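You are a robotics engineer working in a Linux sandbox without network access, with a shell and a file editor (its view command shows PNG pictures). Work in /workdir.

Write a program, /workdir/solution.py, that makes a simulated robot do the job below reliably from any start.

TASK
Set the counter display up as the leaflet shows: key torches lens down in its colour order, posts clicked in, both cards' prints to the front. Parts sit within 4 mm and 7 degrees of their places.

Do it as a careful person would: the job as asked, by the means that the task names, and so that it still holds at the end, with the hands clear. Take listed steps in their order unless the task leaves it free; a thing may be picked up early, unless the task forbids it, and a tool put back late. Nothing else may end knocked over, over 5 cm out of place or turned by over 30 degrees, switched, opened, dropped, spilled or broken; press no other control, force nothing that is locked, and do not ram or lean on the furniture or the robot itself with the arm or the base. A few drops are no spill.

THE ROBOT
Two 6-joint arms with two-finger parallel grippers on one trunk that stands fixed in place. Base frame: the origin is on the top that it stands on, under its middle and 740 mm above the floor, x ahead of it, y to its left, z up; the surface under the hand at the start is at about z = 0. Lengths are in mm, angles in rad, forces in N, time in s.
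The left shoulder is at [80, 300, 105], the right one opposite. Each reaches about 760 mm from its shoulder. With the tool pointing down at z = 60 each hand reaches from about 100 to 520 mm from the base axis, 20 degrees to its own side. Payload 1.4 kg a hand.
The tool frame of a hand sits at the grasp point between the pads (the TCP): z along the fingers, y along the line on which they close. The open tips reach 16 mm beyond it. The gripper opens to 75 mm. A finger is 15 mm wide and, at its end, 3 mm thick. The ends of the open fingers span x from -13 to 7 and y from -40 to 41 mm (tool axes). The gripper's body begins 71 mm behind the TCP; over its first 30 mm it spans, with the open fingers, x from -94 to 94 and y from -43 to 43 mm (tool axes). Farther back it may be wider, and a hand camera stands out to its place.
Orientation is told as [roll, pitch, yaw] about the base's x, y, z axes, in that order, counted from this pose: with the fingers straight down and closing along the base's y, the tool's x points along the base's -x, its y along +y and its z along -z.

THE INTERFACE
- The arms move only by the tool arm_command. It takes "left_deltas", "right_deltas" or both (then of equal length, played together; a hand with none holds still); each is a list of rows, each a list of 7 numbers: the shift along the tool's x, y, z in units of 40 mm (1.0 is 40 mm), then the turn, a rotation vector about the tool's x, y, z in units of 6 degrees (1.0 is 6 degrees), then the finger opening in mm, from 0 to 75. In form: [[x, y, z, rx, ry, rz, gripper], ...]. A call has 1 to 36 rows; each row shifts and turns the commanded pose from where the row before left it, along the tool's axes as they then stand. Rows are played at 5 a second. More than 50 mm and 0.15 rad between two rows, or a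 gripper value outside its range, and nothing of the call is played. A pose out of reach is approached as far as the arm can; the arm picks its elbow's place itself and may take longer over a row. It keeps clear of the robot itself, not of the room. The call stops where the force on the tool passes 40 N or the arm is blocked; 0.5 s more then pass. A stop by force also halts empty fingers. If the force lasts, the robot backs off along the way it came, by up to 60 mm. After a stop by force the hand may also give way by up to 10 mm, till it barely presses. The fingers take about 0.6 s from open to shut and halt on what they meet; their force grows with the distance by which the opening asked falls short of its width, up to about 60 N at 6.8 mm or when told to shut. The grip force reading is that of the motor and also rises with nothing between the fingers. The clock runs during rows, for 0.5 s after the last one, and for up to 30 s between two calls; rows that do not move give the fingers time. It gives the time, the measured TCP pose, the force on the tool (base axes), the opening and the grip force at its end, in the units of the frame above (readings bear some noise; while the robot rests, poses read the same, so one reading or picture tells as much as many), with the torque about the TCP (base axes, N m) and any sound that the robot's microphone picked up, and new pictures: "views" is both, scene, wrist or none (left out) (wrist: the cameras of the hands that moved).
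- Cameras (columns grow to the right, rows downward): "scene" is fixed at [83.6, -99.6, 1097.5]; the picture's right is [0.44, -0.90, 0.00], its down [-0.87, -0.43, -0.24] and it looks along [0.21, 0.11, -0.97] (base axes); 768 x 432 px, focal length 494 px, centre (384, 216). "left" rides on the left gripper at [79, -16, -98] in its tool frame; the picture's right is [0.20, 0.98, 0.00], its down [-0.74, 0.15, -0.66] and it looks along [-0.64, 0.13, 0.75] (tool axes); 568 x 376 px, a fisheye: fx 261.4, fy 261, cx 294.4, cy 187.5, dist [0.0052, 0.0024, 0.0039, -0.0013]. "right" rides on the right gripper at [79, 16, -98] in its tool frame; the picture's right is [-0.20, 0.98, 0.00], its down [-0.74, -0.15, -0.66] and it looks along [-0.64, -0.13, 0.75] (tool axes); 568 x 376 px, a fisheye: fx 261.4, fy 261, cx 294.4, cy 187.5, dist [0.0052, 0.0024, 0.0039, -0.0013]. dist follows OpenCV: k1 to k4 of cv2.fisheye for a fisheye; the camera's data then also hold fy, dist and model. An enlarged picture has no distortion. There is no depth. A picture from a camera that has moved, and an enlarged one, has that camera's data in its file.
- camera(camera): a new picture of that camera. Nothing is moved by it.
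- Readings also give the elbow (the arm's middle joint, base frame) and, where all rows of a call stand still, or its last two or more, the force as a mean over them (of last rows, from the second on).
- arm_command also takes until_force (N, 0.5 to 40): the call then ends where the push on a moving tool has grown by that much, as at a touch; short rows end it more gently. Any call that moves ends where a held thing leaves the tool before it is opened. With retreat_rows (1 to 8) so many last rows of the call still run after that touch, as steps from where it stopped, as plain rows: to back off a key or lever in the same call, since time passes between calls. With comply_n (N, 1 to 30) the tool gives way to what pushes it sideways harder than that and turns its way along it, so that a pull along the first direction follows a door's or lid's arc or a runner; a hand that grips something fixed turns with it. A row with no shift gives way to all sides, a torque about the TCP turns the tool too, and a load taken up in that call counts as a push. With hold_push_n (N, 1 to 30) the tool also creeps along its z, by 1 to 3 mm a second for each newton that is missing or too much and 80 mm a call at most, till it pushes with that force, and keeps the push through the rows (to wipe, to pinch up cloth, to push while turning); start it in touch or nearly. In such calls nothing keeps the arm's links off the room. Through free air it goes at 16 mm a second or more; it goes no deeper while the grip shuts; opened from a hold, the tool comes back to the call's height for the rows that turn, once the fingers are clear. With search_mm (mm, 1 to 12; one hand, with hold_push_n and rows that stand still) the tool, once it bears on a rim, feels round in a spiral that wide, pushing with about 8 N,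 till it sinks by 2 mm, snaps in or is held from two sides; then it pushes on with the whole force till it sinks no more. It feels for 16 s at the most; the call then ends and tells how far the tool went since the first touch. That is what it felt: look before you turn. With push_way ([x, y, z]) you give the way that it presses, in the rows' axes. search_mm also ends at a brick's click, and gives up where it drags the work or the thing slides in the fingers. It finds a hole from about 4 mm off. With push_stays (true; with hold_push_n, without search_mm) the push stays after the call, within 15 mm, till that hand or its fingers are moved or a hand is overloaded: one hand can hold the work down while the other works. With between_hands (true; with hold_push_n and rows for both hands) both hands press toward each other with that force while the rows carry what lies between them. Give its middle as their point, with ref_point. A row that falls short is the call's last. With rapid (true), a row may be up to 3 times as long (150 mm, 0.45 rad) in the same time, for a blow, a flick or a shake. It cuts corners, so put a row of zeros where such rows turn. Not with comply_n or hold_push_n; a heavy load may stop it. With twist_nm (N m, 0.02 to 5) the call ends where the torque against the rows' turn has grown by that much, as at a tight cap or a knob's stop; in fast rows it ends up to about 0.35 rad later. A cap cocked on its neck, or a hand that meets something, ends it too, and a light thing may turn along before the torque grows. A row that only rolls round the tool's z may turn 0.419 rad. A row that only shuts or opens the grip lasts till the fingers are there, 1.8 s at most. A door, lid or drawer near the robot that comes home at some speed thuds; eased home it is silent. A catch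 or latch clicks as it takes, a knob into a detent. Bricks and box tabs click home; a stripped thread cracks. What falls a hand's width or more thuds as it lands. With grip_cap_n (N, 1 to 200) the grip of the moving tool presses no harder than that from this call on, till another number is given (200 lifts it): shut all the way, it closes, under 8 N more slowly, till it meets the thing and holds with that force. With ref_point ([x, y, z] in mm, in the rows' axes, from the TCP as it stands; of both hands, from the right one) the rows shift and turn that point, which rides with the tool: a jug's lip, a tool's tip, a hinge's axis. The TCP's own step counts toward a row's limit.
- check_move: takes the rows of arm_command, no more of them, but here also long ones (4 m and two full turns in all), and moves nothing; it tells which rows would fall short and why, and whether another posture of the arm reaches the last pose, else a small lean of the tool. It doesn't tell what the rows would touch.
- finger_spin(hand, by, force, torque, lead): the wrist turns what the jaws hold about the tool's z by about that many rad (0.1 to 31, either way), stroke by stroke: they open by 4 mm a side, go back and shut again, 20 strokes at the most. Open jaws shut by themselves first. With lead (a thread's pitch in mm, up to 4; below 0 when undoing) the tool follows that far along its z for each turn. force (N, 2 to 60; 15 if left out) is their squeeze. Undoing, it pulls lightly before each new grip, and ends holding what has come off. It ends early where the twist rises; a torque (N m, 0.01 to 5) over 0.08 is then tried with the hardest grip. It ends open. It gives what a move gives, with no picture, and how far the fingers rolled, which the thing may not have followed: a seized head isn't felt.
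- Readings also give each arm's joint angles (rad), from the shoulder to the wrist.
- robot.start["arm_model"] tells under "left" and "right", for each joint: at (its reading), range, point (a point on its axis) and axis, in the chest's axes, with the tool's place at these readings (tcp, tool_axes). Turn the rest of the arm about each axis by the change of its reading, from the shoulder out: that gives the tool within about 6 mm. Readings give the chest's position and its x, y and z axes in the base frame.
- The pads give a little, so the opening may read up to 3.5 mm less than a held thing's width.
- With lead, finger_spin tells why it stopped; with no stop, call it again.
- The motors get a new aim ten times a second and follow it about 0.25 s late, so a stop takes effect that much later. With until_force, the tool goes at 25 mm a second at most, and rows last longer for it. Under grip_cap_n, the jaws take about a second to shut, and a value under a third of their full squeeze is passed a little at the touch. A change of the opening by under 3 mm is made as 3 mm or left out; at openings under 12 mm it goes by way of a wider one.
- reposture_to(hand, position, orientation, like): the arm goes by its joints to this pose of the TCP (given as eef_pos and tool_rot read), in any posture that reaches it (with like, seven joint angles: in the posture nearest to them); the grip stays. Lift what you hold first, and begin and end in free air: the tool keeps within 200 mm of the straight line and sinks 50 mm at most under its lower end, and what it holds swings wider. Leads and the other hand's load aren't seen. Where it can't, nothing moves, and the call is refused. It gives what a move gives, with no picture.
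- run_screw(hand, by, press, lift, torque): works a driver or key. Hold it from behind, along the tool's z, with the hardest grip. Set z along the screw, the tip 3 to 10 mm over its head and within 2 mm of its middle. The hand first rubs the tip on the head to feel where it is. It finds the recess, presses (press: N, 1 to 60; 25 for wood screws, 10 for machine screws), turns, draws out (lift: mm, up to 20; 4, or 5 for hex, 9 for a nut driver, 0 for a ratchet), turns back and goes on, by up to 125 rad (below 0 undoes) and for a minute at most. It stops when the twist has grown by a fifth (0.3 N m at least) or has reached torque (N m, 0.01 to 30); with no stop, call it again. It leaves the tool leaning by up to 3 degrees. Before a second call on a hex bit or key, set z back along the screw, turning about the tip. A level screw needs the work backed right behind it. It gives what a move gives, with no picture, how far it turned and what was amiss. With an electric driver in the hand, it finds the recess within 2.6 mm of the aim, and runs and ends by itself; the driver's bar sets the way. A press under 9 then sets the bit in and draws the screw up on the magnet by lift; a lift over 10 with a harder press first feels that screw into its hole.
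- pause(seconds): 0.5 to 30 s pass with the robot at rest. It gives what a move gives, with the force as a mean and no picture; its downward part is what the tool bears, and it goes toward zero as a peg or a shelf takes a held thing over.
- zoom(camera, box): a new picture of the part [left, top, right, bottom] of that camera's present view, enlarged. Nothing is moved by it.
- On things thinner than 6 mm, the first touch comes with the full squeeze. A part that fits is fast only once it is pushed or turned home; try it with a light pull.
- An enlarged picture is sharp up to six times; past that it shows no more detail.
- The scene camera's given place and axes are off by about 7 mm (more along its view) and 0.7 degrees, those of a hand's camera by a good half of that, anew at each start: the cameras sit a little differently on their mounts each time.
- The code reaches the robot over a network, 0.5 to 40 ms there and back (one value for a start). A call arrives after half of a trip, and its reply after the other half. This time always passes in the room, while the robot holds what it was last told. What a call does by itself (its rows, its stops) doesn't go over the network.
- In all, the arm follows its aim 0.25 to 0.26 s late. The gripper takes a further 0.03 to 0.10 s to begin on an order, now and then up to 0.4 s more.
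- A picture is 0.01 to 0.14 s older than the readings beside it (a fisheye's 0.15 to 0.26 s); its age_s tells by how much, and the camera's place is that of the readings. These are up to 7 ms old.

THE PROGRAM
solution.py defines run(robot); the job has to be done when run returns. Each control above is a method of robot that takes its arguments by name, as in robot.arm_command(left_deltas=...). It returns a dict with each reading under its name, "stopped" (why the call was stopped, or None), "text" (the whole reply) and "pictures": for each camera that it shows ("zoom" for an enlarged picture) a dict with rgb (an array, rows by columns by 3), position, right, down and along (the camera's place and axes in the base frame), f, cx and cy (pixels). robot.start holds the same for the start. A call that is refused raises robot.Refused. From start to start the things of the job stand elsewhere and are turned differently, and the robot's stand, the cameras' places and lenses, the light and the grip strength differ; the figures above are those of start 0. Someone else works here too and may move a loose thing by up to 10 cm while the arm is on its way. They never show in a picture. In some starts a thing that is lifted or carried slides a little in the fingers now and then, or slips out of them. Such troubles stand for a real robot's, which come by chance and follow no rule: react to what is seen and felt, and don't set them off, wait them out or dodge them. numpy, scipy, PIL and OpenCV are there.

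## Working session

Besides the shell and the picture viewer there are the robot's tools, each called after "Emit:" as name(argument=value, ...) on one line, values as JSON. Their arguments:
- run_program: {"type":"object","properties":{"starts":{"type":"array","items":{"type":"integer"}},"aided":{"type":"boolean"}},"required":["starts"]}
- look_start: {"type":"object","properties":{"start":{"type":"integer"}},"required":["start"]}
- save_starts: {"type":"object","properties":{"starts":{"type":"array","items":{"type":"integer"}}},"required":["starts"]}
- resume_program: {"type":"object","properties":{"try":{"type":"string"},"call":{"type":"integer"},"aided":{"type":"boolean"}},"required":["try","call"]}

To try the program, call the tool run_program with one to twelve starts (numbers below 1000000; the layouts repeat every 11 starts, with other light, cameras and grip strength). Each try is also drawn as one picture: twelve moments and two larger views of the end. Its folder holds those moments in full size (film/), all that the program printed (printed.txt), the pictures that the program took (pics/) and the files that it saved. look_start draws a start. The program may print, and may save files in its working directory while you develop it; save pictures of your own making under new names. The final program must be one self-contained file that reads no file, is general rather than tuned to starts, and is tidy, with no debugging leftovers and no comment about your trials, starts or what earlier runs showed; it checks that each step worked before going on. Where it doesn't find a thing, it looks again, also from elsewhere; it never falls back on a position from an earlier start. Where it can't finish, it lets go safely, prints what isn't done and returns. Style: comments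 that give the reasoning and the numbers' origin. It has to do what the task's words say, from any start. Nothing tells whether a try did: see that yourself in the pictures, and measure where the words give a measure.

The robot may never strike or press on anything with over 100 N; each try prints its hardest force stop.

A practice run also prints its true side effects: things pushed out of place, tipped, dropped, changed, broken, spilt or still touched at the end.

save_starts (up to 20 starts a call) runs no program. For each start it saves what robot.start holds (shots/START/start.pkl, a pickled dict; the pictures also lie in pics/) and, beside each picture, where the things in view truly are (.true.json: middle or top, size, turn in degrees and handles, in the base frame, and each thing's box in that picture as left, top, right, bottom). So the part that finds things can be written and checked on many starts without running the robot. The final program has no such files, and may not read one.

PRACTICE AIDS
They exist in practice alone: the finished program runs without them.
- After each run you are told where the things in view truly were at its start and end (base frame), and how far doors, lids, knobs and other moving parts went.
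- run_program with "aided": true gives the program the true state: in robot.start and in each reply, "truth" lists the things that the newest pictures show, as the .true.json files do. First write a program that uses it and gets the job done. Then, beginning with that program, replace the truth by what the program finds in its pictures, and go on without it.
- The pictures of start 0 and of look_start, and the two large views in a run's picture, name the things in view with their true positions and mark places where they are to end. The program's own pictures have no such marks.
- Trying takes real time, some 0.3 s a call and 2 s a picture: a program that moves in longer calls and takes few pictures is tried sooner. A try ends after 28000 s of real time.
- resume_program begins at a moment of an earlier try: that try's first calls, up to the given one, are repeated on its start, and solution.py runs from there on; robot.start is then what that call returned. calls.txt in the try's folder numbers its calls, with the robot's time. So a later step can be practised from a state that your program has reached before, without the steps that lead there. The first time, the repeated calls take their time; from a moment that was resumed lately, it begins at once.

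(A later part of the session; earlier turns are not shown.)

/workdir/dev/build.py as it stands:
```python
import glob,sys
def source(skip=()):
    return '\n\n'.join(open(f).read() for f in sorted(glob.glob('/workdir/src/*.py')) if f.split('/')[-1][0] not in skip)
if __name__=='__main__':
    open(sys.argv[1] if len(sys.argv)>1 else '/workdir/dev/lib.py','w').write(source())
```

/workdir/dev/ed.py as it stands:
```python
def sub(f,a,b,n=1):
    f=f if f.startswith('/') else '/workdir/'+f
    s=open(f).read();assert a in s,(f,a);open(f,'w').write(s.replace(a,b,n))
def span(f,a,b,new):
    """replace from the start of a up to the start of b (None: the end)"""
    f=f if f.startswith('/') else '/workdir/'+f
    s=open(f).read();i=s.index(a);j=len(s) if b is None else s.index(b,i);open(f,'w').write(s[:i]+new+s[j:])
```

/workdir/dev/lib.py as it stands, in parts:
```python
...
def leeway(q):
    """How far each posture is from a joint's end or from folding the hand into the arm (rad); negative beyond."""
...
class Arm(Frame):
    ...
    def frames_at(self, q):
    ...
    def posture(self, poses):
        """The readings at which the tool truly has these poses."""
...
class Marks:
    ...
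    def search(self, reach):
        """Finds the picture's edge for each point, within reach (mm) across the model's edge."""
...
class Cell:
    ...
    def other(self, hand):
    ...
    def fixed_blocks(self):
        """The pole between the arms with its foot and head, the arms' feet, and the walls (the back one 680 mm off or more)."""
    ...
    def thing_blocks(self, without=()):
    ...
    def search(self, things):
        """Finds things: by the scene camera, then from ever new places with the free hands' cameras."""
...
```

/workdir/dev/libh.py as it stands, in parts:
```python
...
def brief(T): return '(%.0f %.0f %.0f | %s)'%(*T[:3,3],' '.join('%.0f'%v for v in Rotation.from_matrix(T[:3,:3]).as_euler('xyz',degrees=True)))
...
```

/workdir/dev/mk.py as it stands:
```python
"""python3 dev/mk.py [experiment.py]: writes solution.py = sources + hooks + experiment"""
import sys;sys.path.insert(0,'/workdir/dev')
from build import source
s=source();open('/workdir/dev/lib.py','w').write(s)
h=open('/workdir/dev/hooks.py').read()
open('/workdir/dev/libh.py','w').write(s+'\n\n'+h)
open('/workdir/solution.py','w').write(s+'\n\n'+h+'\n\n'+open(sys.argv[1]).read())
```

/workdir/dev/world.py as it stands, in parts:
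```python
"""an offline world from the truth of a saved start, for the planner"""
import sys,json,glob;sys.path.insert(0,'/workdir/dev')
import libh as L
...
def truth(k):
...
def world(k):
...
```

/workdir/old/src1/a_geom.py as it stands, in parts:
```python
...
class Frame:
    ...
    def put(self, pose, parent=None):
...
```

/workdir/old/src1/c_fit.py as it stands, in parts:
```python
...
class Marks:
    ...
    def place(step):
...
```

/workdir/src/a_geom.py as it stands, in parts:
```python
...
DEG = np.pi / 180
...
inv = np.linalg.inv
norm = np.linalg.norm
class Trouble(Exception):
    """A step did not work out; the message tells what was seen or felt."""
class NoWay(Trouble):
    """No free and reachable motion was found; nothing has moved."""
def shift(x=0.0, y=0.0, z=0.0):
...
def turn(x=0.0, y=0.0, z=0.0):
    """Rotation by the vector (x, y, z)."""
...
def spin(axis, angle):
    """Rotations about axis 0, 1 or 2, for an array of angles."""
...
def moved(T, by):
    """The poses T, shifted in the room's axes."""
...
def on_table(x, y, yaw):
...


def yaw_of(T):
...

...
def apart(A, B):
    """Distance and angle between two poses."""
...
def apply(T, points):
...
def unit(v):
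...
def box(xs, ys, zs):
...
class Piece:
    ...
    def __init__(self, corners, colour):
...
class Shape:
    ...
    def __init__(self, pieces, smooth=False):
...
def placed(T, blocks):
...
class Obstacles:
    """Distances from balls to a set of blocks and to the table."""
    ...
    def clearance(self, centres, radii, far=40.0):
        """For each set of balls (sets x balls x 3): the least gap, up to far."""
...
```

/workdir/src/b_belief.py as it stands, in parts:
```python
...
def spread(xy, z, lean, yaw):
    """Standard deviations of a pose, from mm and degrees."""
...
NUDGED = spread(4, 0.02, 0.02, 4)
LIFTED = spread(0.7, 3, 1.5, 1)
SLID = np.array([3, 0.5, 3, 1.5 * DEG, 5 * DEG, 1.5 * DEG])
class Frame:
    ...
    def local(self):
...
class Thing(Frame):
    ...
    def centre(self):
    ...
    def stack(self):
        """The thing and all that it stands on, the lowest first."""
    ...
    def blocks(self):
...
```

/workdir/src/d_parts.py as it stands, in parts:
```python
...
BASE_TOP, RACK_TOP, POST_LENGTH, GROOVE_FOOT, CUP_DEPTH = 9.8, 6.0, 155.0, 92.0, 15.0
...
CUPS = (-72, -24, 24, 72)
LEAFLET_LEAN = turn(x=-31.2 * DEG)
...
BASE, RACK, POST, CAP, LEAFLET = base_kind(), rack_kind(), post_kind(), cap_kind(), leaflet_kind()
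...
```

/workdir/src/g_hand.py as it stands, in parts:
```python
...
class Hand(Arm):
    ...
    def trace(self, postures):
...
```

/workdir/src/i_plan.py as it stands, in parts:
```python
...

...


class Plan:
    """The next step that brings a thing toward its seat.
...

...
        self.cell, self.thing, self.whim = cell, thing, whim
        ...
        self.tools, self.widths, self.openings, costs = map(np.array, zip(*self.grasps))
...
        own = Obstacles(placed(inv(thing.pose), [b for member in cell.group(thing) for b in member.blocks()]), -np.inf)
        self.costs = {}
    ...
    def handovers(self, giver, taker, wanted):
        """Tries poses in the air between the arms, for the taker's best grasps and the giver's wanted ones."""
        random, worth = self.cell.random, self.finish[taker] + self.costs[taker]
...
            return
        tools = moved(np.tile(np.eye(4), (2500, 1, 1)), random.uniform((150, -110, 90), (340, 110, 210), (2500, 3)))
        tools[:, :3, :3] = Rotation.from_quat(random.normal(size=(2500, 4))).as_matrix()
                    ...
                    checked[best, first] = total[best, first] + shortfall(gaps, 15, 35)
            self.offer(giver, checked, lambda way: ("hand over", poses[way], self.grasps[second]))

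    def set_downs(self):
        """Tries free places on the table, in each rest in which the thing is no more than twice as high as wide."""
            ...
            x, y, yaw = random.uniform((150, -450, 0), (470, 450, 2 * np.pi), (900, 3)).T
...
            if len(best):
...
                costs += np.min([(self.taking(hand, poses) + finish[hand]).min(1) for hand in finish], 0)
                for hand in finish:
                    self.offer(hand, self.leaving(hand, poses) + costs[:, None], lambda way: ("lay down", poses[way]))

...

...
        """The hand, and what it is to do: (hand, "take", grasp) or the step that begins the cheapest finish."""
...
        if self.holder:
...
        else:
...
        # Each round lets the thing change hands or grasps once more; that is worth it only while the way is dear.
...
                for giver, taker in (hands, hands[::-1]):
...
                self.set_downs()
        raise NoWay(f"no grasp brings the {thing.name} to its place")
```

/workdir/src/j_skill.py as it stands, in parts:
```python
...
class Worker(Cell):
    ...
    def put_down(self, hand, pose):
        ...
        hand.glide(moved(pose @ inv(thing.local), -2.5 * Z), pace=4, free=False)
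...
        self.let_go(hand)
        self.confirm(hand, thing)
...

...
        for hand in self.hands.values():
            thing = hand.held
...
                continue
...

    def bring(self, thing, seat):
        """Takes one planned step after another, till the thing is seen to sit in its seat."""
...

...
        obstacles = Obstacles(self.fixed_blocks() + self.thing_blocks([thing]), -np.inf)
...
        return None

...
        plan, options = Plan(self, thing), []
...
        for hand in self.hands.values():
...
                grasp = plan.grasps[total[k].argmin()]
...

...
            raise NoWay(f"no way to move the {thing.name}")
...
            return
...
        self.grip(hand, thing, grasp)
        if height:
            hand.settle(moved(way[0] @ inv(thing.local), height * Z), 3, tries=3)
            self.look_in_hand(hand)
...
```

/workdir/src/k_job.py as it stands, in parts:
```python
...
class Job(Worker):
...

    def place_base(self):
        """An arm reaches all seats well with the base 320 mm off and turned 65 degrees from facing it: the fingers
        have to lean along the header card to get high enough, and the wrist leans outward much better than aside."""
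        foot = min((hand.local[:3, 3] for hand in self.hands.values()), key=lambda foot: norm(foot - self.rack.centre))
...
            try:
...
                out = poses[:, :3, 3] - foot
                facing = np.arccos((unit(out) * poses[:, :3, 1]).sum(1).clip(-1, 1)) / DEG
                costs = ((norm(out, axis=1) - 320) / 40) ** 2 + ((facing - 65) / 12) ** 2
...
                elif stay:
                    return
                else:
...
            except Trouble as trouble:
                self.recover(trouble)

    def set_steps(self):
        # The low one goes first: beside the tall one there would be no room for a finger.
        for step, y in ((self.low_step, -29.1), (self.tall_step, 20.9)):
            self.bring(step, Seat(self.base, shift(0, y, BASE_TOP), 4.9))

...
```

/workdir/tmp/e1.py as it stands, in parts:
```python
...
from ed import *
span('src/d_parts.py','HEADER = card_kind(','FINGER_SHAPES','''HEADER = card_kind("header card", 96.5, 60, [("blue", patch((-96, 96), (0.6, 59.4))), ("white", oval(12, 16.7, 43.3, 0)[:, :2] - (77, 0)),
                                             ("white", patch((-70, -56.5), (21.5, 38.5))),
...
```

```bash
cd /workdir; python3 - <<'EOF'
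import sys;sys.path.insert(0,'/workdir/dev')
from ed import *
span('src/i_plan.py','    def free_poses','    def set_downs','')
sub('src/i_plan.py','''            poses = moved(spin(2, yaw), np.c_[x, y, 0 * x]) @ shift(*-apply(rest, kind.shape.centre)[:2])
            costs = self.free_poses(rest, poses, 15, 45) + 10 * oddness + 6
            best = np.argsort(costs)[:min(250, np.isfinite(costs).sum())]
            if len(best):
                poses, costs = poses[best] @ rest, costs[best]
''','''            poses = on_table(x, y, yaw) @ shift(*-apply(rest, kind.shape.centre)[:2]) @ rest
            costs = shortfall(room(kind, poses, self.blocks), 20, 55) + 10 * oddness + 6
            best = np.argsort(costs)[:min(200, np.isfinite(costs).sum())]
            if len(best):
                poses, costs = poses[best], costs[best]
''')
sub('src/i_plan.py','class Plan:','''def room(kind, poses, blocks):
    """The gap between a thing at these poses and some blocks, up to 150 mm."""
    return Obstacles(blocks, -np.inf).clearance(apply(poses, kind.points), 0, 150)


class Plan:''')
sub('src/i_plan.py','''    def __init__(self, cell, thing, whim=0.0):''','''    def __init__(self, cell, thing, whim=0.0, without=()):''')
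sub('src/i_plan.py','''        self.obstacles = Obstacles(cell.fixed_blocks() + cell.thing_blocks([thing]))
''','''        self.blocks = cell.fixed_blocks() + cell.thing_blocks([thing, *without])
        self.obstacles = Obstacles(self.blocks)
''')
span('src/i_plan.py','    def next_step',None,'''    def aim_for(self, seat):
        """Begins with the grasps in which a hand can set the thing in directly."""
        twins = self.thing.kind.twins
        self.finish, self.steps = {hand: np.full(len(self.tools), np.inf) for hand in self.costs}, {hand: {} for hand in self.costs}
        for hand in self.costs:
            self.offer(hand, self.leaving(hand, [seat.pose @ twin for twin in twins], seat.depth + 12),
                       lambda way: ("set in", seat, twins[way]))

    def next_step(self, seat):
        """The hand, and what it is to do: (hand, "take", grasp) or the step that begins the cheapest finish."""
        thing, hands = self.thing, list(self.costs)
        if self.holder:
            begin = {hand: np.r_[np.full(len(self.tools) - 1, np.inf), self.costs[hand][-1]] for hand in hands}
        else:
            begin = {hand: self.taking(hand, [thing.pose], thing.seat.depth + 15 if thing.seat else 30)[0] for hand in hands}
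        self.aim_for(seat)
        # Each round lets the thing change hands or grasps once more; that is worth it only while the way is dear.
        for limit in (7, 16, 26, np.inf):
            hand = min(hands, key=lambda hand: (begin[hand] + self.finish[hand]).min())
            grasp = (begin[hand] + self.finish[hand]).argmin()
            self.cost = begin[hand][grasp] + self.finish[hand][grasp]
            if self.cost < limit:
                return (hand, *(self.steps[hand][grasp] if self.holder else ("take", self.grasps[grasp])))
            if limit < 20:
                for giver, taker in (hands, hands[::-1]):
                    self.handovers(giver, taker, np.isfinite(begin[giver] if limit < 10 else self.costs[giver]))
            if 10 < limit < np.inf:
                self.set_downs()
        raise NoWay(f"no grasp brings the {thing.name} to its place")
''')
sub('src/i_plan.py','''        random, worth = self.cell.random, self.finish[taker] + self.costs[taker]
''','''        random, worth = self.cell.random, self.finish[taker] + self.costs[taker]
        if not (wanted.any() and np.isfinite(worth).any()):
            return
''')
sub('src/a_geom.py','    return shift(x, y) @ turn(z=yaw)','    return moved(spin(2, yaw), np.stack([x, y, 0 * x], -1))\n\n\ndef yaw_of(T):\n    return np.arctan2(T[..., 1, 0], T[..., 0, 0])')
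sub('src/j_skill.py','''        off = thing.pose @ inv(pose)
        at = moved(turn(z=np.arctan2(off[1, 0], off[0, 0])) @ pose, np.zeros(3))
        at[:2, 3] = thing.pose[:2, 3]
        thing.put(at, NUDGED, NUDGED)
''','''        thing.put(on_table(*thing.pose[:2, 3], yaw_of(thing.pose @ inv(pose))) @ shift(*-pose[:2, 3]) @ pose, NUDGED, NUDGED)
''')
span('src/j_skill.py','    def level_way',None,'''    def level_way(self, hand, thing, tool, goal):
        """The height and poses by which a tray goes to a goal: it slides if it can, else it goes low over the parts."""
        obstacles = Obstacles(self.fixed_blocks() + self.thing_blocks([thing]), -np.inf)
        line = hand.frames_at(np.linspace(*hand.posture(np.array([thing.pose, goal]) @ tool), 25))[6] @ inv(tool)
        way = on_table(line[:, 0, 3], line[:, 1, 3], yaw_of(line))
        # The rack is held far from its centre of mass, so it can only slide.
        for height in (0, 48, 72) if thing.kind is BASE else (0,):
            q = hand.posture(moved(way @ tool, height * Z))
            if leeway(q).min() > 0.02 and hand.clearance(q, obstacles, 30, load=apply(inv(tool), thing.kind.points)).min() > 8 + height / 6:
                return height, way
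        return None

    def best_move(self, thing, poses, costs):
        """The cheapest move to one of these poses: (cost, hand, grasp, goal, level way or None)."""
        plan, options = Plan(self, thing), []
        poses, costs = poses[np.isfinite(costs)], costs[np.isfinite(costs)]
        for hand in self.hands.values():
            taking = plan.taking(hand, [thing.pose])
            plan.costs[hand][np.isinf(taking[0])] = np.inf
            total = taking + plan.leaving(hand, poses) + costs[:, None]
            for k in np.argsort(total.min(1))[:min(40, np.isfinite(total).any(1).sum())]:
                grasp = plan.grasps[total[k].argmin()]
                if thing.kind not in (BASE, RACK):
                    options.append((total[k].min(), hand, grasp, poses[k], None))
                elif way := self.level_way(hand, thing, grasp[0], poses[k]):
                    options.append((total[k].min() + way[0] / 50, hand, grasp, poses[k], way))
        return min(options, key=lambda option: option[0], default=(np.inf, None, None, None, None))

    def move(self, thing, hand, grasp, goal, level_way):
        if hand is None:
            raise NoWay(f"no way to move the {thing.name}")
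        if level_way is None:
            self.take(hand, thing, grasp)
            self.lay_down(hand, goal)
            return
        height, way = level_way
        self.other(hand).park()
        self.grip(hand, thing, grasp)
        if height:
            hand.settle(moved(way[0] @ inv(thing.local), height * Z), 3, tries=3)
            self.look_in_hand(hand)
        hand.trace(hand.posture(moved(way @ inv(thing.local), (height + 1) * Z)))
        hand.settle(moved(goal @ inv(thing.local), (height > 0) * 10 * Z), 4, tries=2)
        hand.droop[:] = 0
        self.put_down(hand, goal)

    def clear_away(self, thing, wanted):
        """Lays a part elsewhere, turned much as it is, since the blocks in wanted need its place."""
        x, y, yaw = self.random.uniform((130, self.side_wall + 150, -0.6), (480, self.far_left - 100, 0.6), (1200, 3)).T
        poses = on_table(x, y, yaw) @ shift(*-thing.centre[:2]) @ thing.pose
        costs = shortfall(room(thing.kind, poses, self.fixed_blocks() + self.thing_blocks([thing])), 20, 55)
        costs += shortfall(room(thing.kind, poses, wanted), 60, 110) + np.hypot(x - thing.centre[0], y - thing.centre[1]) / 150
        self.move(thing, *self.best_move(thing, poses, costs)[1:])
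''')
span('src/k_job.py','    def base_costs',None,'''    def place_base(self):
        """An arm reaches all seats well with the base 320 mm off and turned 65 degrees from facing it: the fingers
        have to lean along the header card to get high enough, and the wrist leans outward much better than aside."""
        foot = min((hand.local[:3, 3] for hand in self.hands.values()), key=lambda foot: norm(foot - self.rack.centre))
        inward, random, n = -np.sign(foot[1]), self.random, 1500
        reach, bearing = random.normal(325, 50, n), inward * random.uniform(-20, 75, n) * DEG
        places = on_table(foot[0] + reach * np.cos(bearing), foot[1] + reach * np.sin(bearing),
                          bearing + (random.choice((-1, 1), n) * random.normal(65, 16, n) - 90) * DEG)
        small = [self.low_step, self.tall_step] + self.torches + self.caps
        for attempt in range(12):
            try:
                self.put_all_down()
                self.search([self.base] + small)
                poses = np.array([self.base.pose, *places])
                out = poses[:, :3, 3] - foot
                facing = np.arccos((unit(out) * poses[:, :3, 1]).sum(1).clip(-1, 1)) / DEG
                costs = ((norm(out, axis=1) - 320) / 40) ** 2 + ((facing - 65) / 12) ** 2
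                costs += ((inward * np.arctan2(out[:, 1], out[:, 0]) / DEG - 20) / 25) ** 2
                # The hand needs room round the display. A part nearer than 40 mm is cleared away, at a price.
                costs += shortfall(room(BASE, poses, self.thing_blocks([self.base] + small)), 25, 130)
                costs += shortfall(room(BASE, poses, self.fixed_blocks()), 15, 50)
                gaps = np.array([room(BASE, poses, thing.blocks()) for thing in small])
                costs += np.minimum(shortfall(gaps, 40, 75), 4).sum(0)
                cost, *move = self.best_move(self.base, places, costs[1:])
                stay = not cost < costs[0] - 1.5 - 0.5 * attempt
                goal = self.base.pose if stay else move[2]
                in_the_way = [thing for thing in small if room(BASE, goal[None], thing.blocks())[0] < 40]
                if in_the_way:
                    self.clear_away(random.choice(in_the_way), placed(goal, BASE.blocks))
                elif stay:
                    return
                else:
                    self.move(self.base, *move)
            except Trouble as trouble:
                self.recover(trouble)

    def set_steps(self):
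        # The low one goes first: beside the tall one there would be no room for a finger.
        for step, y in ((self.low_step, -29.1), (self.tall_step, 20.9)):
            self.bring(step, Seat(self.base, shift(0, y, BASE_TOP), 4.9))

    def set_row(self, step, colours):
        deck = step.shape.box[-1, 2] - CUP_DEPTH
        for x, colour in zip(CUPS, colours):
            free = [torch for torch in self.torches if torch.kind is TORCHES[colour] and torch.seat is None]
            self.bring(min(free, key=lambda torch: norm(torch.centre - self.base.centre)), Seat(step, shift(x, 0, deck), CUP_DEPTH))

    def set_posts(self):
        for post, x in zip(self.posts, (-100, 100)):
            self.bring(post, Seat(self.base, shift(x, 59.05, BASE_TOP), 20.2))

    def set_card(self, card, seat):
        """A card is taken with the fingers in its plane, which shortens the reach; if need be the rack is drawn nearer."""
        for _ in range(4):
            try:
                self.put_all_down()
                self.search([self.rack])
                x, y, yaw = self.random.normal((-50, 0, 0), (50, 45, 0.22), (500, 3)).T
                places = shift(*self.rack.pose[:2, 3]) @ on_table(x, y, yaw) @ turn(z=yaw_of(self.rack.pose))
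                plan = Plan(self, card, without=[self.rack])
                plan.aim_for(seat)
                poses = np.array([self.rack.pose, *places]) @ card.local
                costs = np.min([(plan.taking(hand, poses) + plan.finish[hand]).min(1) for hand in self.hands.values()], 0)
                if costs[0] < min(costs.min() + 4, 12):
                    break
                costs = costs[1:] + shortfall(room(RACK, places, plan.blocks), 12, 50) + np.hypot(x, y) / 50 + np.abs(yaw) * 3
                self.move(self.rack, *self.best_move(self.rack, places, costs)[1:])
            except Trouble as trouble:
                self.recover(trouble)
        self.bring(card, seat)

    def set_header(self):
        self.set_card(self.header, Seat(self.base, shift(0, 59.05, BASE_TOP + GROOVE_FOOT), POST_LENGTH - GROOVE_FOOT, self.posts))

    def set_caps(self):
        for post in self.posts:
            cap = min((cap for cap in self.caps if cap.seat is None), key=lambda cap: norm(cap.centre - post.centre))
            self.bring(cap, Seat(post, shift(z=POST_LENGTH - CAP_DEPTH), CAP_DEPTH))

    def set_price(self):
        self.set_card(self.price, Seat(self.base, shift(0, -63.2, BASE_TOP), 9.8))

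    def return_rack(self, home):
        for _ in range(4):
            try:
                self.put_all_down()
                self.search([self.rack])
                distance, angle = apart(self.rack.pose, home)
                if distance < 25 and angle < 12 * DEG:
                    return
                x, y, yaw = self.random.normal(0, (8, 8, 0.05), (100, 3)).T
                self.move(self.rack, *self.best_move(self.rack, home @ on_table(x, y, yaw), np.hypot(x, y) / 5)[1:])
            except Trouble as trouble:
                self.recover(trouble)
        raise Trouble("the rack is not back in its place")
''')
sub('src/j_skill.py','    def bring(self','''    def put_all_down(self):
        """Lays whatever a hand holds on the nearest free place."""
        for hand in self.hands.values():
            thing = hand.held
            if thing is None:
                continue
            rest = max(thing.kind.rests, key=lambda rest: rest[2, :3] @ thing.pose[2, :3])
            x, y, yaw = self.random.normal(size=(3, 800)) * self.random.uniform(0, 1, 800) * [[150], [200], [1]]
            poses = on_table(thing.pose[0, 3] + x, thing.pose[1, 3] + y, yaw_of(thing.pose @ inv(rest)) + yaw) @ rest
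            plan = Plan(self, thing)
            costs = plan.leaving(hand, poses)[:, -1] + shortfall(room(thing.kind, poses, plan.blocks), 3, 30) + np.hypot(x, y) / 50 + np.abs(yaw)
            if not np.isfinite(costs.min()):
                raise NoWay(f"no place to lay the {thing.name} down")
            self.lay_down(hand, poses[costs.argmin()])

    def bring(self''')
sub('src/d_parts.py','CUPS = (-72','CAP_DEPTH = 12.0\nCUPS = (-72')
EOF
python3 dev/mk.py dev/x_all.py; cat > tmp/p2.py <<'EOF'
import sys;sys.path.insert(0,'/workdir/dev')
from world import *
for k in map(int,sys.argv[1:]):
    c=world(k);t0=time.time();s=spread(.3,.02,.02,.3);home=c.rack.pose
    for i,t in enumerate(c.torches+c.caps):
        if not t.known: t.put(on_table(150+40*i,c.far_left-120,0)@t.kind.rests[0],s,NUDGED)
    def move(thing,hand,grasp,goal,way):
        if hand is None: raise NoWay('move '+thing.name)
        print(k,'move',thing.name,brief(thing.pose),'->',brief(goal),hand.side,way and way[0]);thing.put(goal,s,NUDGED)
    c.move=move;c.place_base();print(k,' time %.1f'%(time.time()-t0),brief(c.base.pose))
    def bring(thing,seat):
        out=[];t0=time.time()
        for i in range(7):
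            P=Plan(c,thing)
            try: hand,step,*d=P.next_step(seat)
            except NoWay as e: out.append('NOWAY');break
            out.append('%s %s %.0f'%(hand.side[0],step.split()[0],P.cost))
            if step=='take': thing.put(thing.pose,s,SLID,hand);thing.home=inv(d[0][0]);hand.held,hand.held_width=thing,d[0][1]
            if step=='hand over': hand.held=None;hand=c.other(hand);thing.put(thing.pose,s,SLID,hand);thing.home=inv(d[1][0]);hand.held,hand.held_width=thing,d[1][1]
            if step=='lay down': hand.held=None;thing.put(d[0],s,NUDGED)
            if step=='set in': break
        for h in c.hands.values(): h.held=None
        thing.put(seat.pose,s,LIFTED,seat.parent);thing.seat=seat
        if len(out)>2+('torch' in thing.name) or 'NOWAY' in out or int(out[0].split()[-1])>7: print('  ',thing.name,', '.join(out),'%.0fs'%(time.time()-t0),flush=True)
    c.bring=bring;c.set_steps()
    c.set_row(c.tall_step,['green','purple','red','yellow']);c.set_row(c.low_step,['red','yellow','green','purple'])
    c.set_posts();c.set_header();c.set_caps();c.set_price()
    try: c.return_rack(home)
    except Trouble as e: print(e)
    print(k,'total %.0f'%(time.time()-t0))
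EOF
cd tmp; (OMP_NUM_THREADS=1 timeout 560 python3 p2.py 0 2 1 3 5 > a.txt 2>&1 & OMP_NUM_THREADS=1 timeout 560 python3 p2.py 9 4 10 6 7 8 > b.txt 2>&1; wait); cat a.txt b.txt
```

```text
0 move base (355 -84 0 | 0 0 93) -> (285 -102 0 | 0 0 11) right 0
0  time 2.7 (285 -102 0 | 0 0 11)
   green torch NOWAY 15s
   purple torch NOWAY 12s
0 total 41
2  time 1.3 (269 -273 0 | 0 0 -12)
   red torch l take 9, l hand 8, r set 3 1s
2 move rack (529 -472 0 | 0 0 -93) -> (488 -459 0 | 0 0 -82) right 0
   cap NOWAY 12s
   cap l take 10, l lay 9, r take 3, r set 1 12s
2 move rack (488 -459 0 | 0 0 -82) -> (457 -437 0 | 0 0 -86) right 0
2 move rack (457 -437 0 | 0 0 -86) -> (530 -472 0 | 0 0 -90) right 0
2 total 46
1 move base (362 -108 0 | 0 0 4) -> (322 -139 0 | 0 0 5) right 0
1  time 1.7 (322 -139 0 | 0 0 5)
   green torch l take 8, l hand 7, r set 0 1s
   purple torch NOWAY 11s
1 move rack (534 -256 0 | 0 0 -92) -> (434 -376 0 | 0 0 -82) right 0
   cap l take 11, l lay 10, r take 4, r set 0 10s
1 move rack (434 -376 0 | 0 0 -82) -> (534 -256 0 | 0 0 -89) right 0
1 total 36
3 move base (278 -273 0 | 0 0 -54) -> (347 -259 0 | 0 0 -13) right 0
3  time 2.4 (347 -259 0 | 0 0 -13)
3 total 13
5 move cap (440 -253 0 | 0 0 -86) -> (192 -129 0 | 0 0 -110) right None
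5 move base (261 -278 0 | 0 0 -126) -> (323 -302 0 | 0 0 -159) right 0
5  time 3.9 (323 -302 0 | 0 0 -159)
move rack; trying again
move rack; trying again
move rack; trying again
move rack; trying again
   header card NOWAY 1s
   cap r take 11, r lay 10, r take 4, r set 0 9s
   cap r take 8, r set 3 0s
5 move rack (488 -566 0 | 0 0 -61) -> (413 -574 0 | 0 0 -113) right 0
5 move rack (413 -574 0 | 0 0 -113) -> (488 -565 0 | 0 0 -62) right 0
5 total 27
9 move tall step (239 -143 0 | 0 0 -40) -> (378 -267 0 | 0 0 -21) right None
9 move base (385 217 0 | 0 0 -85) -> (216 -61 0 | 0 0 35) left 48
9  time 4.7 (216 -61 0 | 0 0 35)
   yellow torch l take 10, l hand 5, r set 1 1s
9 move rack (472 -65 0 | 0 0 -70) -> (467 -214 0 | 0 0 -63) right 0
   cap l take 11, l lay 10, r take 4, r set 0 12s
9 move rack (467 -214 0 | 0 0 -63) -> (472 -65 0 | 0 0 -70) right 0
9 total 33
4 move low step (261 -107 0 | 0 0 -20) -> (272 -315 0 | 0 0 -2) right None
4 move base (182 107 0 | 0 0 83) -> (263 -146 0 | 0 0 4) right 72
4  time 5.2 (263 -146 0 | 0 0 4)
   purple torch NOWAY 13s
4 move rack (437 -169 0 | 0 0 -90) -> (511 -298 0 | 0 0 -65) right 0
   cap NOWAY 10s
   cap l take 11, l lay 10, r take 4, r set 0 12s
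4 move rack (511 -298 0 | 0 0 -65) -> (436 -170 0 | 0 0 -86) right 0
4 total 56
10 move base (340 -273 0 | 0 0 27) -> (335 -275 0 | 0 0 -18) right 0
10  time 2.4 (335 -275 0 | 0 0 -18)
10 move rack (561 -508 0 | 0 0 -109) -> (502 -523 0 | 0 0 -85) right 0
10 move rack (502 -523 0 | 0 0 -85) -> (433 -542 0 | 0 0 -87) right 0
10 move rack (433 -542 0 | 0 0 -87) -> (561 -508 0 | 0 0 -107) right 0
10 total 17
6 move base (358 -270 0 | 0 0 164) -> (363 -288 0 | 0 0 -169) right 0
6  time 2.0 (363 -288 0 | 0 0 -169)
   post r take 9, r set 1 0s
6 move rack (489 -526 0 | 0 0 -103) -> (364 -493 0 | 0 0 -132) right 0
   cap l take 16, l lay 13, r take 4, r set 0 10s
   cap l take 10, l lay 9, r take 3, r set 1 10s
6 move rack (364 -493 0 | 0 0 -132) -> (490 -526 0 | 0 0 -106) right 0
6 total 35
7 move base (270 -238 0 | 0 0 -92) -> (307 -262 0 | 0 0 -28) right 0
7  time 2.5 (307 -262 0 | 0 0 -28)
   green torch r take 19, r lay 14, l take 5, l hand 4, r set 0 15s
   purple torch r take 11, r lay 11, l take 5, l hand 4, r set 0 14s
7 move rack (432 -414 0 | 0 0 -116) -> (405 -512 0 | 0 0 -101) right 0
   cap r take 14, r lay 13, r take 7, r set 3 12s
7 move rack (405 -512 0 | 0 0 -101) -> (433 -414 0 | 0 0 -116) right 0
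7 total 57
8 move base (288 -79 0 | 0 0 169) -> (372 -156 0 | 0 0 -135) right 0
8  time 2.4 (372 -156 0 | 0 0 -135)
   green torch NOWAY 15s
   purple torch NOWAY 13s
   cap l take 11, l lay 10, r take 4, r set 0 11s
   cap l take 10, l lay 10, r take 3, r set 1 10s
8 total 62
```

```bash
cd /workdir; python3 - <<'EOF'
import sys;sys.path.insert(0,'/workdir/dev')
from ed import *
sub('src/k_job.py','''                # The hand needs room round''','''                # The hand leans toward the same end of the header card at the rack as at the base.
                costs += 8 * np.maximum(0, -(unit(out) * poses[:, :3, 0]).sum(1) * (unit(self.rack.pose[:3, 3] - foot) @ self.rack.pose[:3, 0]))
                # The hand needs room round''')
span('src/k_job.py','    def set_card','    def set_caps','''    def set_card(self, card):
        """A card is taken with the fingers in its plane, which shortens the reach; if need be the rack is drawn nearer."""
        seats = {self.header: Seat(self.base, shift(0, 59.05, BASE_TOP + GROOVE_FOOT), POST_LENGTH - GROOVE_FOOT, self.posts),
                 self.price: Seat(self.base, shift(0, -63.2, BASE_TOP), 9.8)}
        for _ in range(4):
            try:
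                self.put_all_down()
                self.search([self.rack])
                x, y, yaw = self.random.normal((-50, 0, 0), (50, 50, 0.35), (800, 3)).T
                places = shift(*self.rack.pose[:2, 3]) @ on_table(x, y, yaw) @ turn(z=yaw_of(self.rack.pose))
                costs = np.zeros(len(places) + 1)
                for other in [other for other in seats if other.parent is self.rack]:
                    plan = Plan(self, other, without=[self.rack])
                    plan.aim_for(seats[other])
                    poses = np.array([self.rack.pose, *places]) @ other.local
                    costs += np.min([(plan.taking(hand, poses) + plan.finish[hand]).min(1) for hand in self.hands.values()], 0)
                if costs[0] < min(costs.min() + 5, 14):
                    break
                gaps = room(RACK, places, self.fixed_blocks() + self.thing_blocks([self.rack]))
                costs = costs[1:] + shortfall(gaps, 12, 50) + np.hypot(x, y) / 50 + np.abs(yaw) * 3
                self.move(self.rack, *self.best_move(self.rack, places, costs)[1:])
            except Trouble as trouble:
                self.recover(trouble)
        self.bring(card, seats[card])

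''')
span('src/k_job.py','    def set_price','    def return_rack','')
sub('tmp/p2.py','c.set_header()','c.set_card(c.header)');sub('tmp/p2.py','c.set_price()','c.set_card(c.price)')
sub('tmp/p2.py','on_table(150+40*i,c.far_left-120,0)','on_table(150+80*(i%4),c.far_left-60,0.)')
EOF
python3 dev/mk.py dev/x_all.py; cd tmp; (OMP_NUM_THREADS=1 timeout 560 python3 p2.py 0 5 2 > a.txt 2>&1 & OMP_NUM_THREADS=1 timeout 560 python3 p2.py 4 8 10 > b.txt 2>&1; wait); cat a.txt b.txt
```

```text
0 move base (355 -84 0 | 0 0 93) -> (285 -102 0 | 0 0 11) right 0
0  time 2.6 (285 -102 0 | 0 0 11)
   green torch NOWAY 14s
   purple torch NOWAY 12s
0 total 42
5 move cap (440 -253 0 | 0 0 -86) -> (192 -129 0 | 0 0 -110) right None
5 move base (261 -278 0 | 0 0 -126) -> (323 -302 0 | 0 0 -159) right 0
5  time 4.1 (323 -302 0 | 0 0 -159)
5 move rack (488 -566 0 | 0 0 -61) -> (422 -525 0 | 0 0 -137) right 0
   cap r take 11, r lay 10, r take 4, r set 0 10s
   cap r take 8, r set 3 0s
5 move rack (422 -525 0 | 0 0 -137) -> (489 -565 0 | 0 0 -61) right 0
5 total 33
2  time 1.1 (269 -273 0 | 0 0 -12)
   red torch l take 9, l hand 8, r set 3 1s
2 move rack (529 -472 0 | 0 0 -93) -> (442 -452 0 | 0 0 -93) right 0
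   cap NOWAY 11s
   cap l take 10, l lay 9, r take 3, r set 1 11s
2 move rack (442 -452 0 | 0 0 -93) -> (529 -472 0 | 0 0 -91) right 0
2 total 46
4 move low step (261 -107 0 | 0 0 -20) -> (272 -315 0 | 0 0 -2) right None
4 move base (182 107 0 | 0 0 83) -> (263 -146 0 | 0 0 4) right 72
4  time 5.1 (263 -146 0 | 0 0 4)
   purple torch NOWAY 13s
4 move rack (437 -169 0 | 0 0 -90) -> (472 -275 0 | 0 0 -74) right 0
   cap NOWAY 9s
   cap l take 11, l lay 10, r take 4, r set 0 12s
4 move rack (472 -275 0 | 0 0 -74) -> (436 -169 0 | 0 0 -87) right 0
4 total 78
8 move base (288 -79 0 | 0 0 169) -> (372 -156 0 | 0 0 -135) right 0
8  time 2.2 (372 -156 0 | 0 0 -135)
   green torch NOWAY 15s
   purple torch NOWAY 13s
   cap l take 11, l lay 10, r take 4, r set 0 11s
   cap l take 10, l lay 10, r take 3, r set 1 11s
8 total 68
10 move base (340 -273 0 | 0 0 27) -> (335 -275 0 | 0 0 -18) right 0
10  time 1.9 (335 -275 0 | 0 0 -18)
10 move rack (561 -508 0 | 0 0 -109) -> (412 -548 0 | 0 0 -96) right 0
10 move rack (412 -548 0 | 0 0 -96) -> (560 -507 0 | 0 0 -106) right 0
10 total 18
```

Emit:
run_program(starts=[0], aided=true)

```text
start 0: the program crashed; ended at 0 s after 0 calls; force stops 0; side effects: none; picture: runs/013_start0/film.png
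truly, at the start (base frame, mm): display base middle [355.0, -84.0, 15.0], turned 93.0 degrees; low step middle [602.0, -240.0, 12.0], turned 94.0 degrees; key torch middle [373.0, 182.0, 11.0], turned 66.0 degrees; key torch middle [186.0, 28.0, 11.0], turned 61.0 degrees; key torch middle [480.0, 201.0, 11.0], turned 98.0 degrees; key torch middle [259.0, 244.0, 11.0], turned 87.0 degrees; tall step middle [206.0, -347.0, 24.0], turned -81.0 degrees; key torch middle [262.0, 103.0, 11.0], turned 89.0 degrees; key torch middle [394.0, 289.0, 11.0], turned 69.0 degrees; key torch middle [233.0, 332.0, 11.0], turned 88.0 degrees; key torch middle [408.0, 95.0, 11.0], turned 95.0 degrees; post cap middle [479.0, -34.0, 8.0], turned -23.0 degrees; post cap middle [181.0, 134.0, 8.0], turned -72.0 degrees; header card middle [466.0, -356.0, 36.0], turned -82.0 degrees; price card middle [415.0, -363.0, 23.0], turned -82.0 degrees; display post middle [401.0, -264.0, 84.0], turned -82.0 degrees
truly, at the end (base frame, mm): display base middle [355.0, -84.0, 15.0], turned 93.0 degrees; low step middle [602.0, -240.0, 12.0], turned 94.0 degrees; key torch middle [373.0, 182.0, 11.0], turned 66.0 degrees; key torch middle [186.0, 28.0, 11.0], turned 61.0 degrees; key torch middle [480.0, 201.0, 11.0], turned 98.0 degrees; key torch middle [259.0, 244.0, 11.0], turned 87.0 degrees; tall step middle [206.0, -347.0, 24.0], turned -81.0 degrees; key torch middle [262.0, 103.0, 11.0], turned 89.0 degrees; key torch middle [394.0, 289.0, 11.0], turned 69.0 degrees; key torch middle [233.0, 332.0, 11.0], turned 88.0 degrees; key torch middle [408.0, 95.0, 11.0], turned 95.0 degrees; post cap middle [479.0, -34.0, 8.0], turned -23.0 degrees; post cap middle [181.0, 134.0, 8.0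], turned -72.0 degrees; header card middle [466.0, -356.0, 36.0], turned -82.0 degrees; price card middle [415.0, -363.0, 23.0], turned -82.0 degrees; display post middle [401.0, -264.0, 84.0], turned -82.0 degrees
Traceback (most recent call last):
  File "solution.py", line 2198, in <module>
    traced(Worker,['take','grip','set_in','hand_over','lay_down','relocate','lower','let_go','second_eye','press_home']);traced(Hand,['park'])
    ~~~~~~^^^^^^^^^^^^^^^^^^^^^^^^^^^^^^^^^^^^^^^^^^^^^^^^^^^^^^^^^^^^^^^^^^^^^^^^^^^^^^^^^^^^^^^^^^^^^^^^^^^^^^^^^^^^^^
  File "solution.py", line 2197, in traced
    setattr(cls,name,wrap(getattr(cls,name)))
                          ~~~~~~~^^^^^^^^^^
AttributeError: type object 'Worker' has no attribute 'relocate'
```

```bash
cd /workdir; sed -i "s/'relocate'/'move','clear_away'/" dev/x_all.py; python3 dev/mk.py dev/x_all.py; cd tmp; sed "s/except NoWay as e: out.append('NOWAY');break/except NoWay as e: out.append('NOWAY');print(brief(thing.pose),[(h.side,P.finish[h].min(),P.taking(h,[thing.pose]).min()) for h in P.finish],room(thing.kind,thing.pose[None],P.blocks));break/; s/^    c.set_posts.*//" p2.py > p3.py;  (OMP_NUM_THREADS=1 timeout 560 python3 p3.py 0  > a.txt 2>&1 & OMP_NUM_THREADS=1 timeout 560 python3 p3.py 8 > b.txt 2>&1; wait); cat a.txt b.txt; python3 -c "
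import sys;sys.path.insert(0,'/workdir/dev')
from world import *
for k in (0,8): print([t['centre'] for t in truth(k) if t['name']=='key torch'])"
```

```text
0 move base (355 -84 0 | 0 0 93) -> (285 -102 0 | 0 0 11) right 0
0  time 2.4 (285 -102 0 | 0 0 11)
(202 332 13 | 101 -75 79) [('left', np.float64(0.0), np.float64(inf)), ('right', np.float64(0.0), np.float64(inf))] [44.16]
   green torch NOWAY 15s
(231 257 13 | 101 -75 54) [('left', np.float64(0.004967953998847869), np.float64(inf)), ('right', np.float64(0.0), np.float64(inf))] [98.84]
   purple torch NOWAY 11s
0 total 34
8 move base (288 -79 0 | 0 0 169) -> (372 -156 0 | 0 0 -135) right 0
8  time 2.3 (372 -156 0 | 0 0 -135)
(195 350 13 | 101 -75 72) [('left', np.float64(0.0), np.float64(inf)), ('right', np.float64(0.0), np.float64(inf))] [70.82]
   green torch NOWAY 16s
(132 238 13 | 101 -75 87) [('left', np.float64(0.0), np.float64(inf)), ('right', np.float64(0.0), np.float64(inf))] [32.21]
   purple torch NOWAY 14s
8 total 37
[[373.0, 182.0, 11.0], [186.0, 28.0, 11.0], [480.0, 201.0, 11.0], [259.0, 244.0, 11.0], [262.0, 103.0, 11.0], [394.0, 289.0, 11.0], [233.0, 332.0, 11.0], [408.0, 95.0, 11.0]]
[[361.0, 180.0, 11.0], [122.0, 70.0, 11.0], [324.0, 327.0, 11.0], [163.0, 242.0, 11.0], [229.0, 96.0, 11.0], [443.0, 155.0, 11.0], [226.0, 346.0, 11.0], [318.0, 58.0, 11.0]]
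```

```bash
cd /workdir/tmp; cat > p4.py <<'EOF'
import sys;sys.path.insert(0,'/workdir/dev')
from world import *
for k,xy in ((0,(233,332)),(0,(259,244)),(8,(163,242))):
    c=world(k);t=min([t for t in c.torches if t.known],key=lambda t:norm(t.centre[:2]-xy));P=Plan(c,t);print(brief(t.pose))
    for h in c.hands.values():
        tools=t.pose@P.tools;q=h.posture(tools);q1=h.posture(moved(tools,30*Z));l=np.minimum(leeway(q),leeway(q1));ok=np.isfinite(P.costs[h])&(tools[:,2,2]<-.3)
        for g in [g for g in np.argsort(-l) if ok[g]][:6]:
            print(h.side,g,brief(tools[g]),q[g].round(2),'lee %.2f %.2f'%(leeway(q[g]),leeway(q1[g])),'gap',h.clearance(q[g][None],P.obstacles,P.openings[g],True) if l[g]>-.5 else '')
EOF
python3 p4.py; cat ../dev/x_self.py | head -30
```

```text
(202 332 13 | 101 -75 79)
left 13 (212 338 18 | 135 3 0) [ 0.94  0.13  2.42  1.28 -0.4   2.08] lee -0.02 -0.02 gap [-9.4]
left 23 (207 338 18 | -135 5 -171) [ 0.78  0.17  2.32  1.12 -0.66 -0.83] lee -0.04 -0.03 gap [-9.72]
left 47 (207 334 20 | 163 -26 9) [ 1.11 -0.8   2.89  1.05 -0.54  2.11] lee -0.05 -0.05 gap [-17.66]
left 14 (213 338 18 | 134 11 -8) [ 0.81  0.24  2.3   1.38 -0.31  2.14] lee -0.08 -0.08 gap [-10.4]
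left 30 (209 337 20 | 150 -10 8) [ 1.   -0.3   2.67  1.1  -0.46  2.15] lee -0.09 -0.09 gap [-5.8]
left 41 (207 336 19 | -150 7 -174) [ 0.64 -0.08  2.42  0.99 -0.52 -0.62] lee -0.13 -0.10 gap [-6.34]
right 10 (205 337 18 | 127 -28 35) [nan nan nan nan nan nan] lee -1.00 -1.00 gap 
right 23 (207 338 18 | -135 5 -171) [nan nan nan nan nan nan] lee -1.00 -1.00 gap 
right 24 (205 337 18 | -133 14 -162) [nan nan nan nan nan nan] lee -1.00 -1.00 gap 
right 25 (204 336 17 | -130 22 -153) [nan nan nan nan nan nan] lee -1.00 -1.00 gap 
right 26 (203 335 16 | -126 29 -143) [nan nan nan nan nan nan] lee -1.00 -1.00 gap 
right 11 (207 338 18 | 132 -18 22) [nan nan nan nan nan nan] lee -1.00 -1.00 gap 
(231 257 13 | 101 -75 54)
left 23 (238 261 18 | -135 5 163) [ 0.26  0.24  2.23  1.09 -0.7  -0.74] lee 0.05 0.06 gap [-9.72]
left 76 (237 254 21 | -180 -3 155) [-0.29 -0.03  2.29  0.93  0.01 -0.14] lee -0.01 0.03 gap [4.97]
left 41 (237 259 19 | -150 7 161) [ 0.13  0.01  2.33  0.94 -0.53 -0.54] lee -0.02 0.00 gap [-6.34]
left 94 (236 252 21 | 165 -3 155) [-0.49 -0.03  2.31  0.92  0.26  0.05] lee -0.04 0.01 gap [-0.71]
left 28 (235 259 19 | 142 -35 1) [ 0.76 -0.43  2.98  0.72 -0.86  2.12] lee -0.06 -0.06 gap [-20.59]
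left 12 (240 260 18 | 135 -8 -14) [ 0.53  0.06  2.53  1.11 -0.61  2.13] lee -0.07 -0.07 gap [-9.33]
right 10 (236 261 18 | 127 -28 9) [nan nan nan nan nan nan] lee -1.00 -1.00 gap 
right 11 (238 260 18 | 132 -18 -3) [nan nan nan nan nan nan] lee -1.00 -1.00 gap 
right 12 (240 260 18 | 135 -8 -14) [nan nan nan nan nan nan] lee -1.00 -1.00 gap 
right 13 (242 259 18 | 135 3 -25) [nan nan nan nan nan nan] lee -1.00 -1.00 gap 
right 14 (244 258 18 | 134 11 -34) [nan nan nan nan nan nan] lee -1.00 -1.00 gap 
right 15 (245 256 17 | 131 20 -43) [nan nan nan nan nan nan] lee -1.00 -1.00 gap 
(132 238 13 | 101 -75 87)
left 94 (139 237 21 | 165 -3 -172) [-0.62 -0.24  2.5   1.1   0.15  0.77] lee -0.06 -0.02 gap [-0.71]
left 86 (144 237 20 | -165 15 11) [-0.87 -0.33  2.54  1.29 -0.08 -2.13] lee -0.07 -0.07 gap [-2.37]
left 95 (137 236 20 | 165 9 -175) [-0.81 -0.4   2.57  1.09  0.28  0.93] lee -0.08 -0.04 gap [-1.68]
left 65 (138 239 21 | 180 -27 8) [-2.01 -0.57  2.82  1.17  0.39 -0.94] lee -0.11 -0.11 gap [-15.81]
left 96 (136 236 19 | 164 20 -178) [-1.05 -0.5   2.62  1.11  0.44  1.15] lee -0.11 -0.10 gap [-2.91]
left 99 (132 237 15 | 154 54 166) [-1.9  -0.13  2.7   1.33  0.76  2.2 ] lee -0.14 -0.14 gap [-26.14]
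right 97 (134 237 18 | 162 32 178) [ 1.52  0.81  1.15  0.8  -0.52 -1.37] lee 0.38 0.38 gap [-8.]
right 84 (140 237 21 | -165 -11 4) [ 1.55  0.84  1.12  0.88 -0.17  1.71] lee 0.35 0.35 gap [-19.19]
right 98 (133 237 17 | 159 43 173) [ 1.59  0.82  1.19  0.75 -0.75 -1.42] lee 0.31 0.31 gap [-27.04]
right 96 (136 236 19 | 164 20 -178) [ 1.44  0.84  1.06  0.88 -0.29 -1.31] lee 0.41 0.30 gap [-2.93]
right 83 (138 236 20 | -163 -26 -0) [ 1.64  0.87  1.16  0.8  -0.46  1.64] lee 0.26 0.26 gap [-43.17]
right 99 (132 237 15 | 154 54 166) [ 1.65  0.87  1.19  0.73 -0.98 -1.48] lee 0.25 0.25 gap [-46.68]
def run(robot):
    c=Cell(Wrapped(robot));Dev.cell=c
    for h in c.hands.values():
        c.rise(h)
        h.travel(np.array([0.5 if h is c.left else 0,-.45,1.9,1.1,0,0]),75)
    def rows(h,qs,g=75):
        P=[h.aim]+[h.reading(q) for q in qs]
        return [[*map(float,d[:3]/40),*map(float,d[3:]/(6*DEG)),g] for d in (to_vector(inv(a)@b) for a,b in zip(P,P[1:]))]
    rng=np.random.default_rng(1);out=[];h=c.right;t0=time.time()
    while len(out)<500 and time.time()-t0<420:
        q=rng.uniform(LOWEST,HIGHEST);q[0]=rng.uniform(-1,1.9)
        F=h.frames_at(q);b=h.hand_balls(75,h.COARSE);p=apply(F[6],b[:,:3])
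        if p[:,2].min()<15: continue
        own=(norm(p[:,:2]-h.home[:2,3],axis=1)-b[:,3]).min();pole=(norm(p[:,:2],axis=1)-b[:,3]).min()
        if not(20<own<130 or 10<pole<130): continue
        qs=np.linspace(h.q,q,13)[1:]
        try: r=robot.check_move(right_deltas=rows(h,qs))
        except robot.Refused as e: note(e);continue
        out.append((qs,r['text']))
    pickle.dump(out,open('self.pkl','wb'))
    K=TORCHES['red']
    for lean1,lean2,ql in((24,25,[-0.63,-0.28,2.38,0.49,-1.1,-1.23]),):
        g1=[g for g in pinches((0,0,8),level(15+90),-level(15),24.8,7.5,(lean1,)) if g[0][2,0]<0][0][0]
        g2=[g for g in pinches((0,0,42),X,-Z,22,10,(lean2,)) if (g[0][1,0]<0)][0][0]
        ql=np.array(ql);H=c.left.reading(ql)@inv(g1)
        for d in(40,25,15,8,4,0,-4,-8):
            qr=joint_angles(inv(h.home)@H@g2@shift(-.34*d,0,-.94*d))
            r=robot.check_move(left_deltas=rows(c.left,np.linspace(c.left.q,ql,13)[1:],25),right_deltas=rows(h,np.linspace(h.q,qr,13)[1:],36))
            note(d,qr,r['text'])
```

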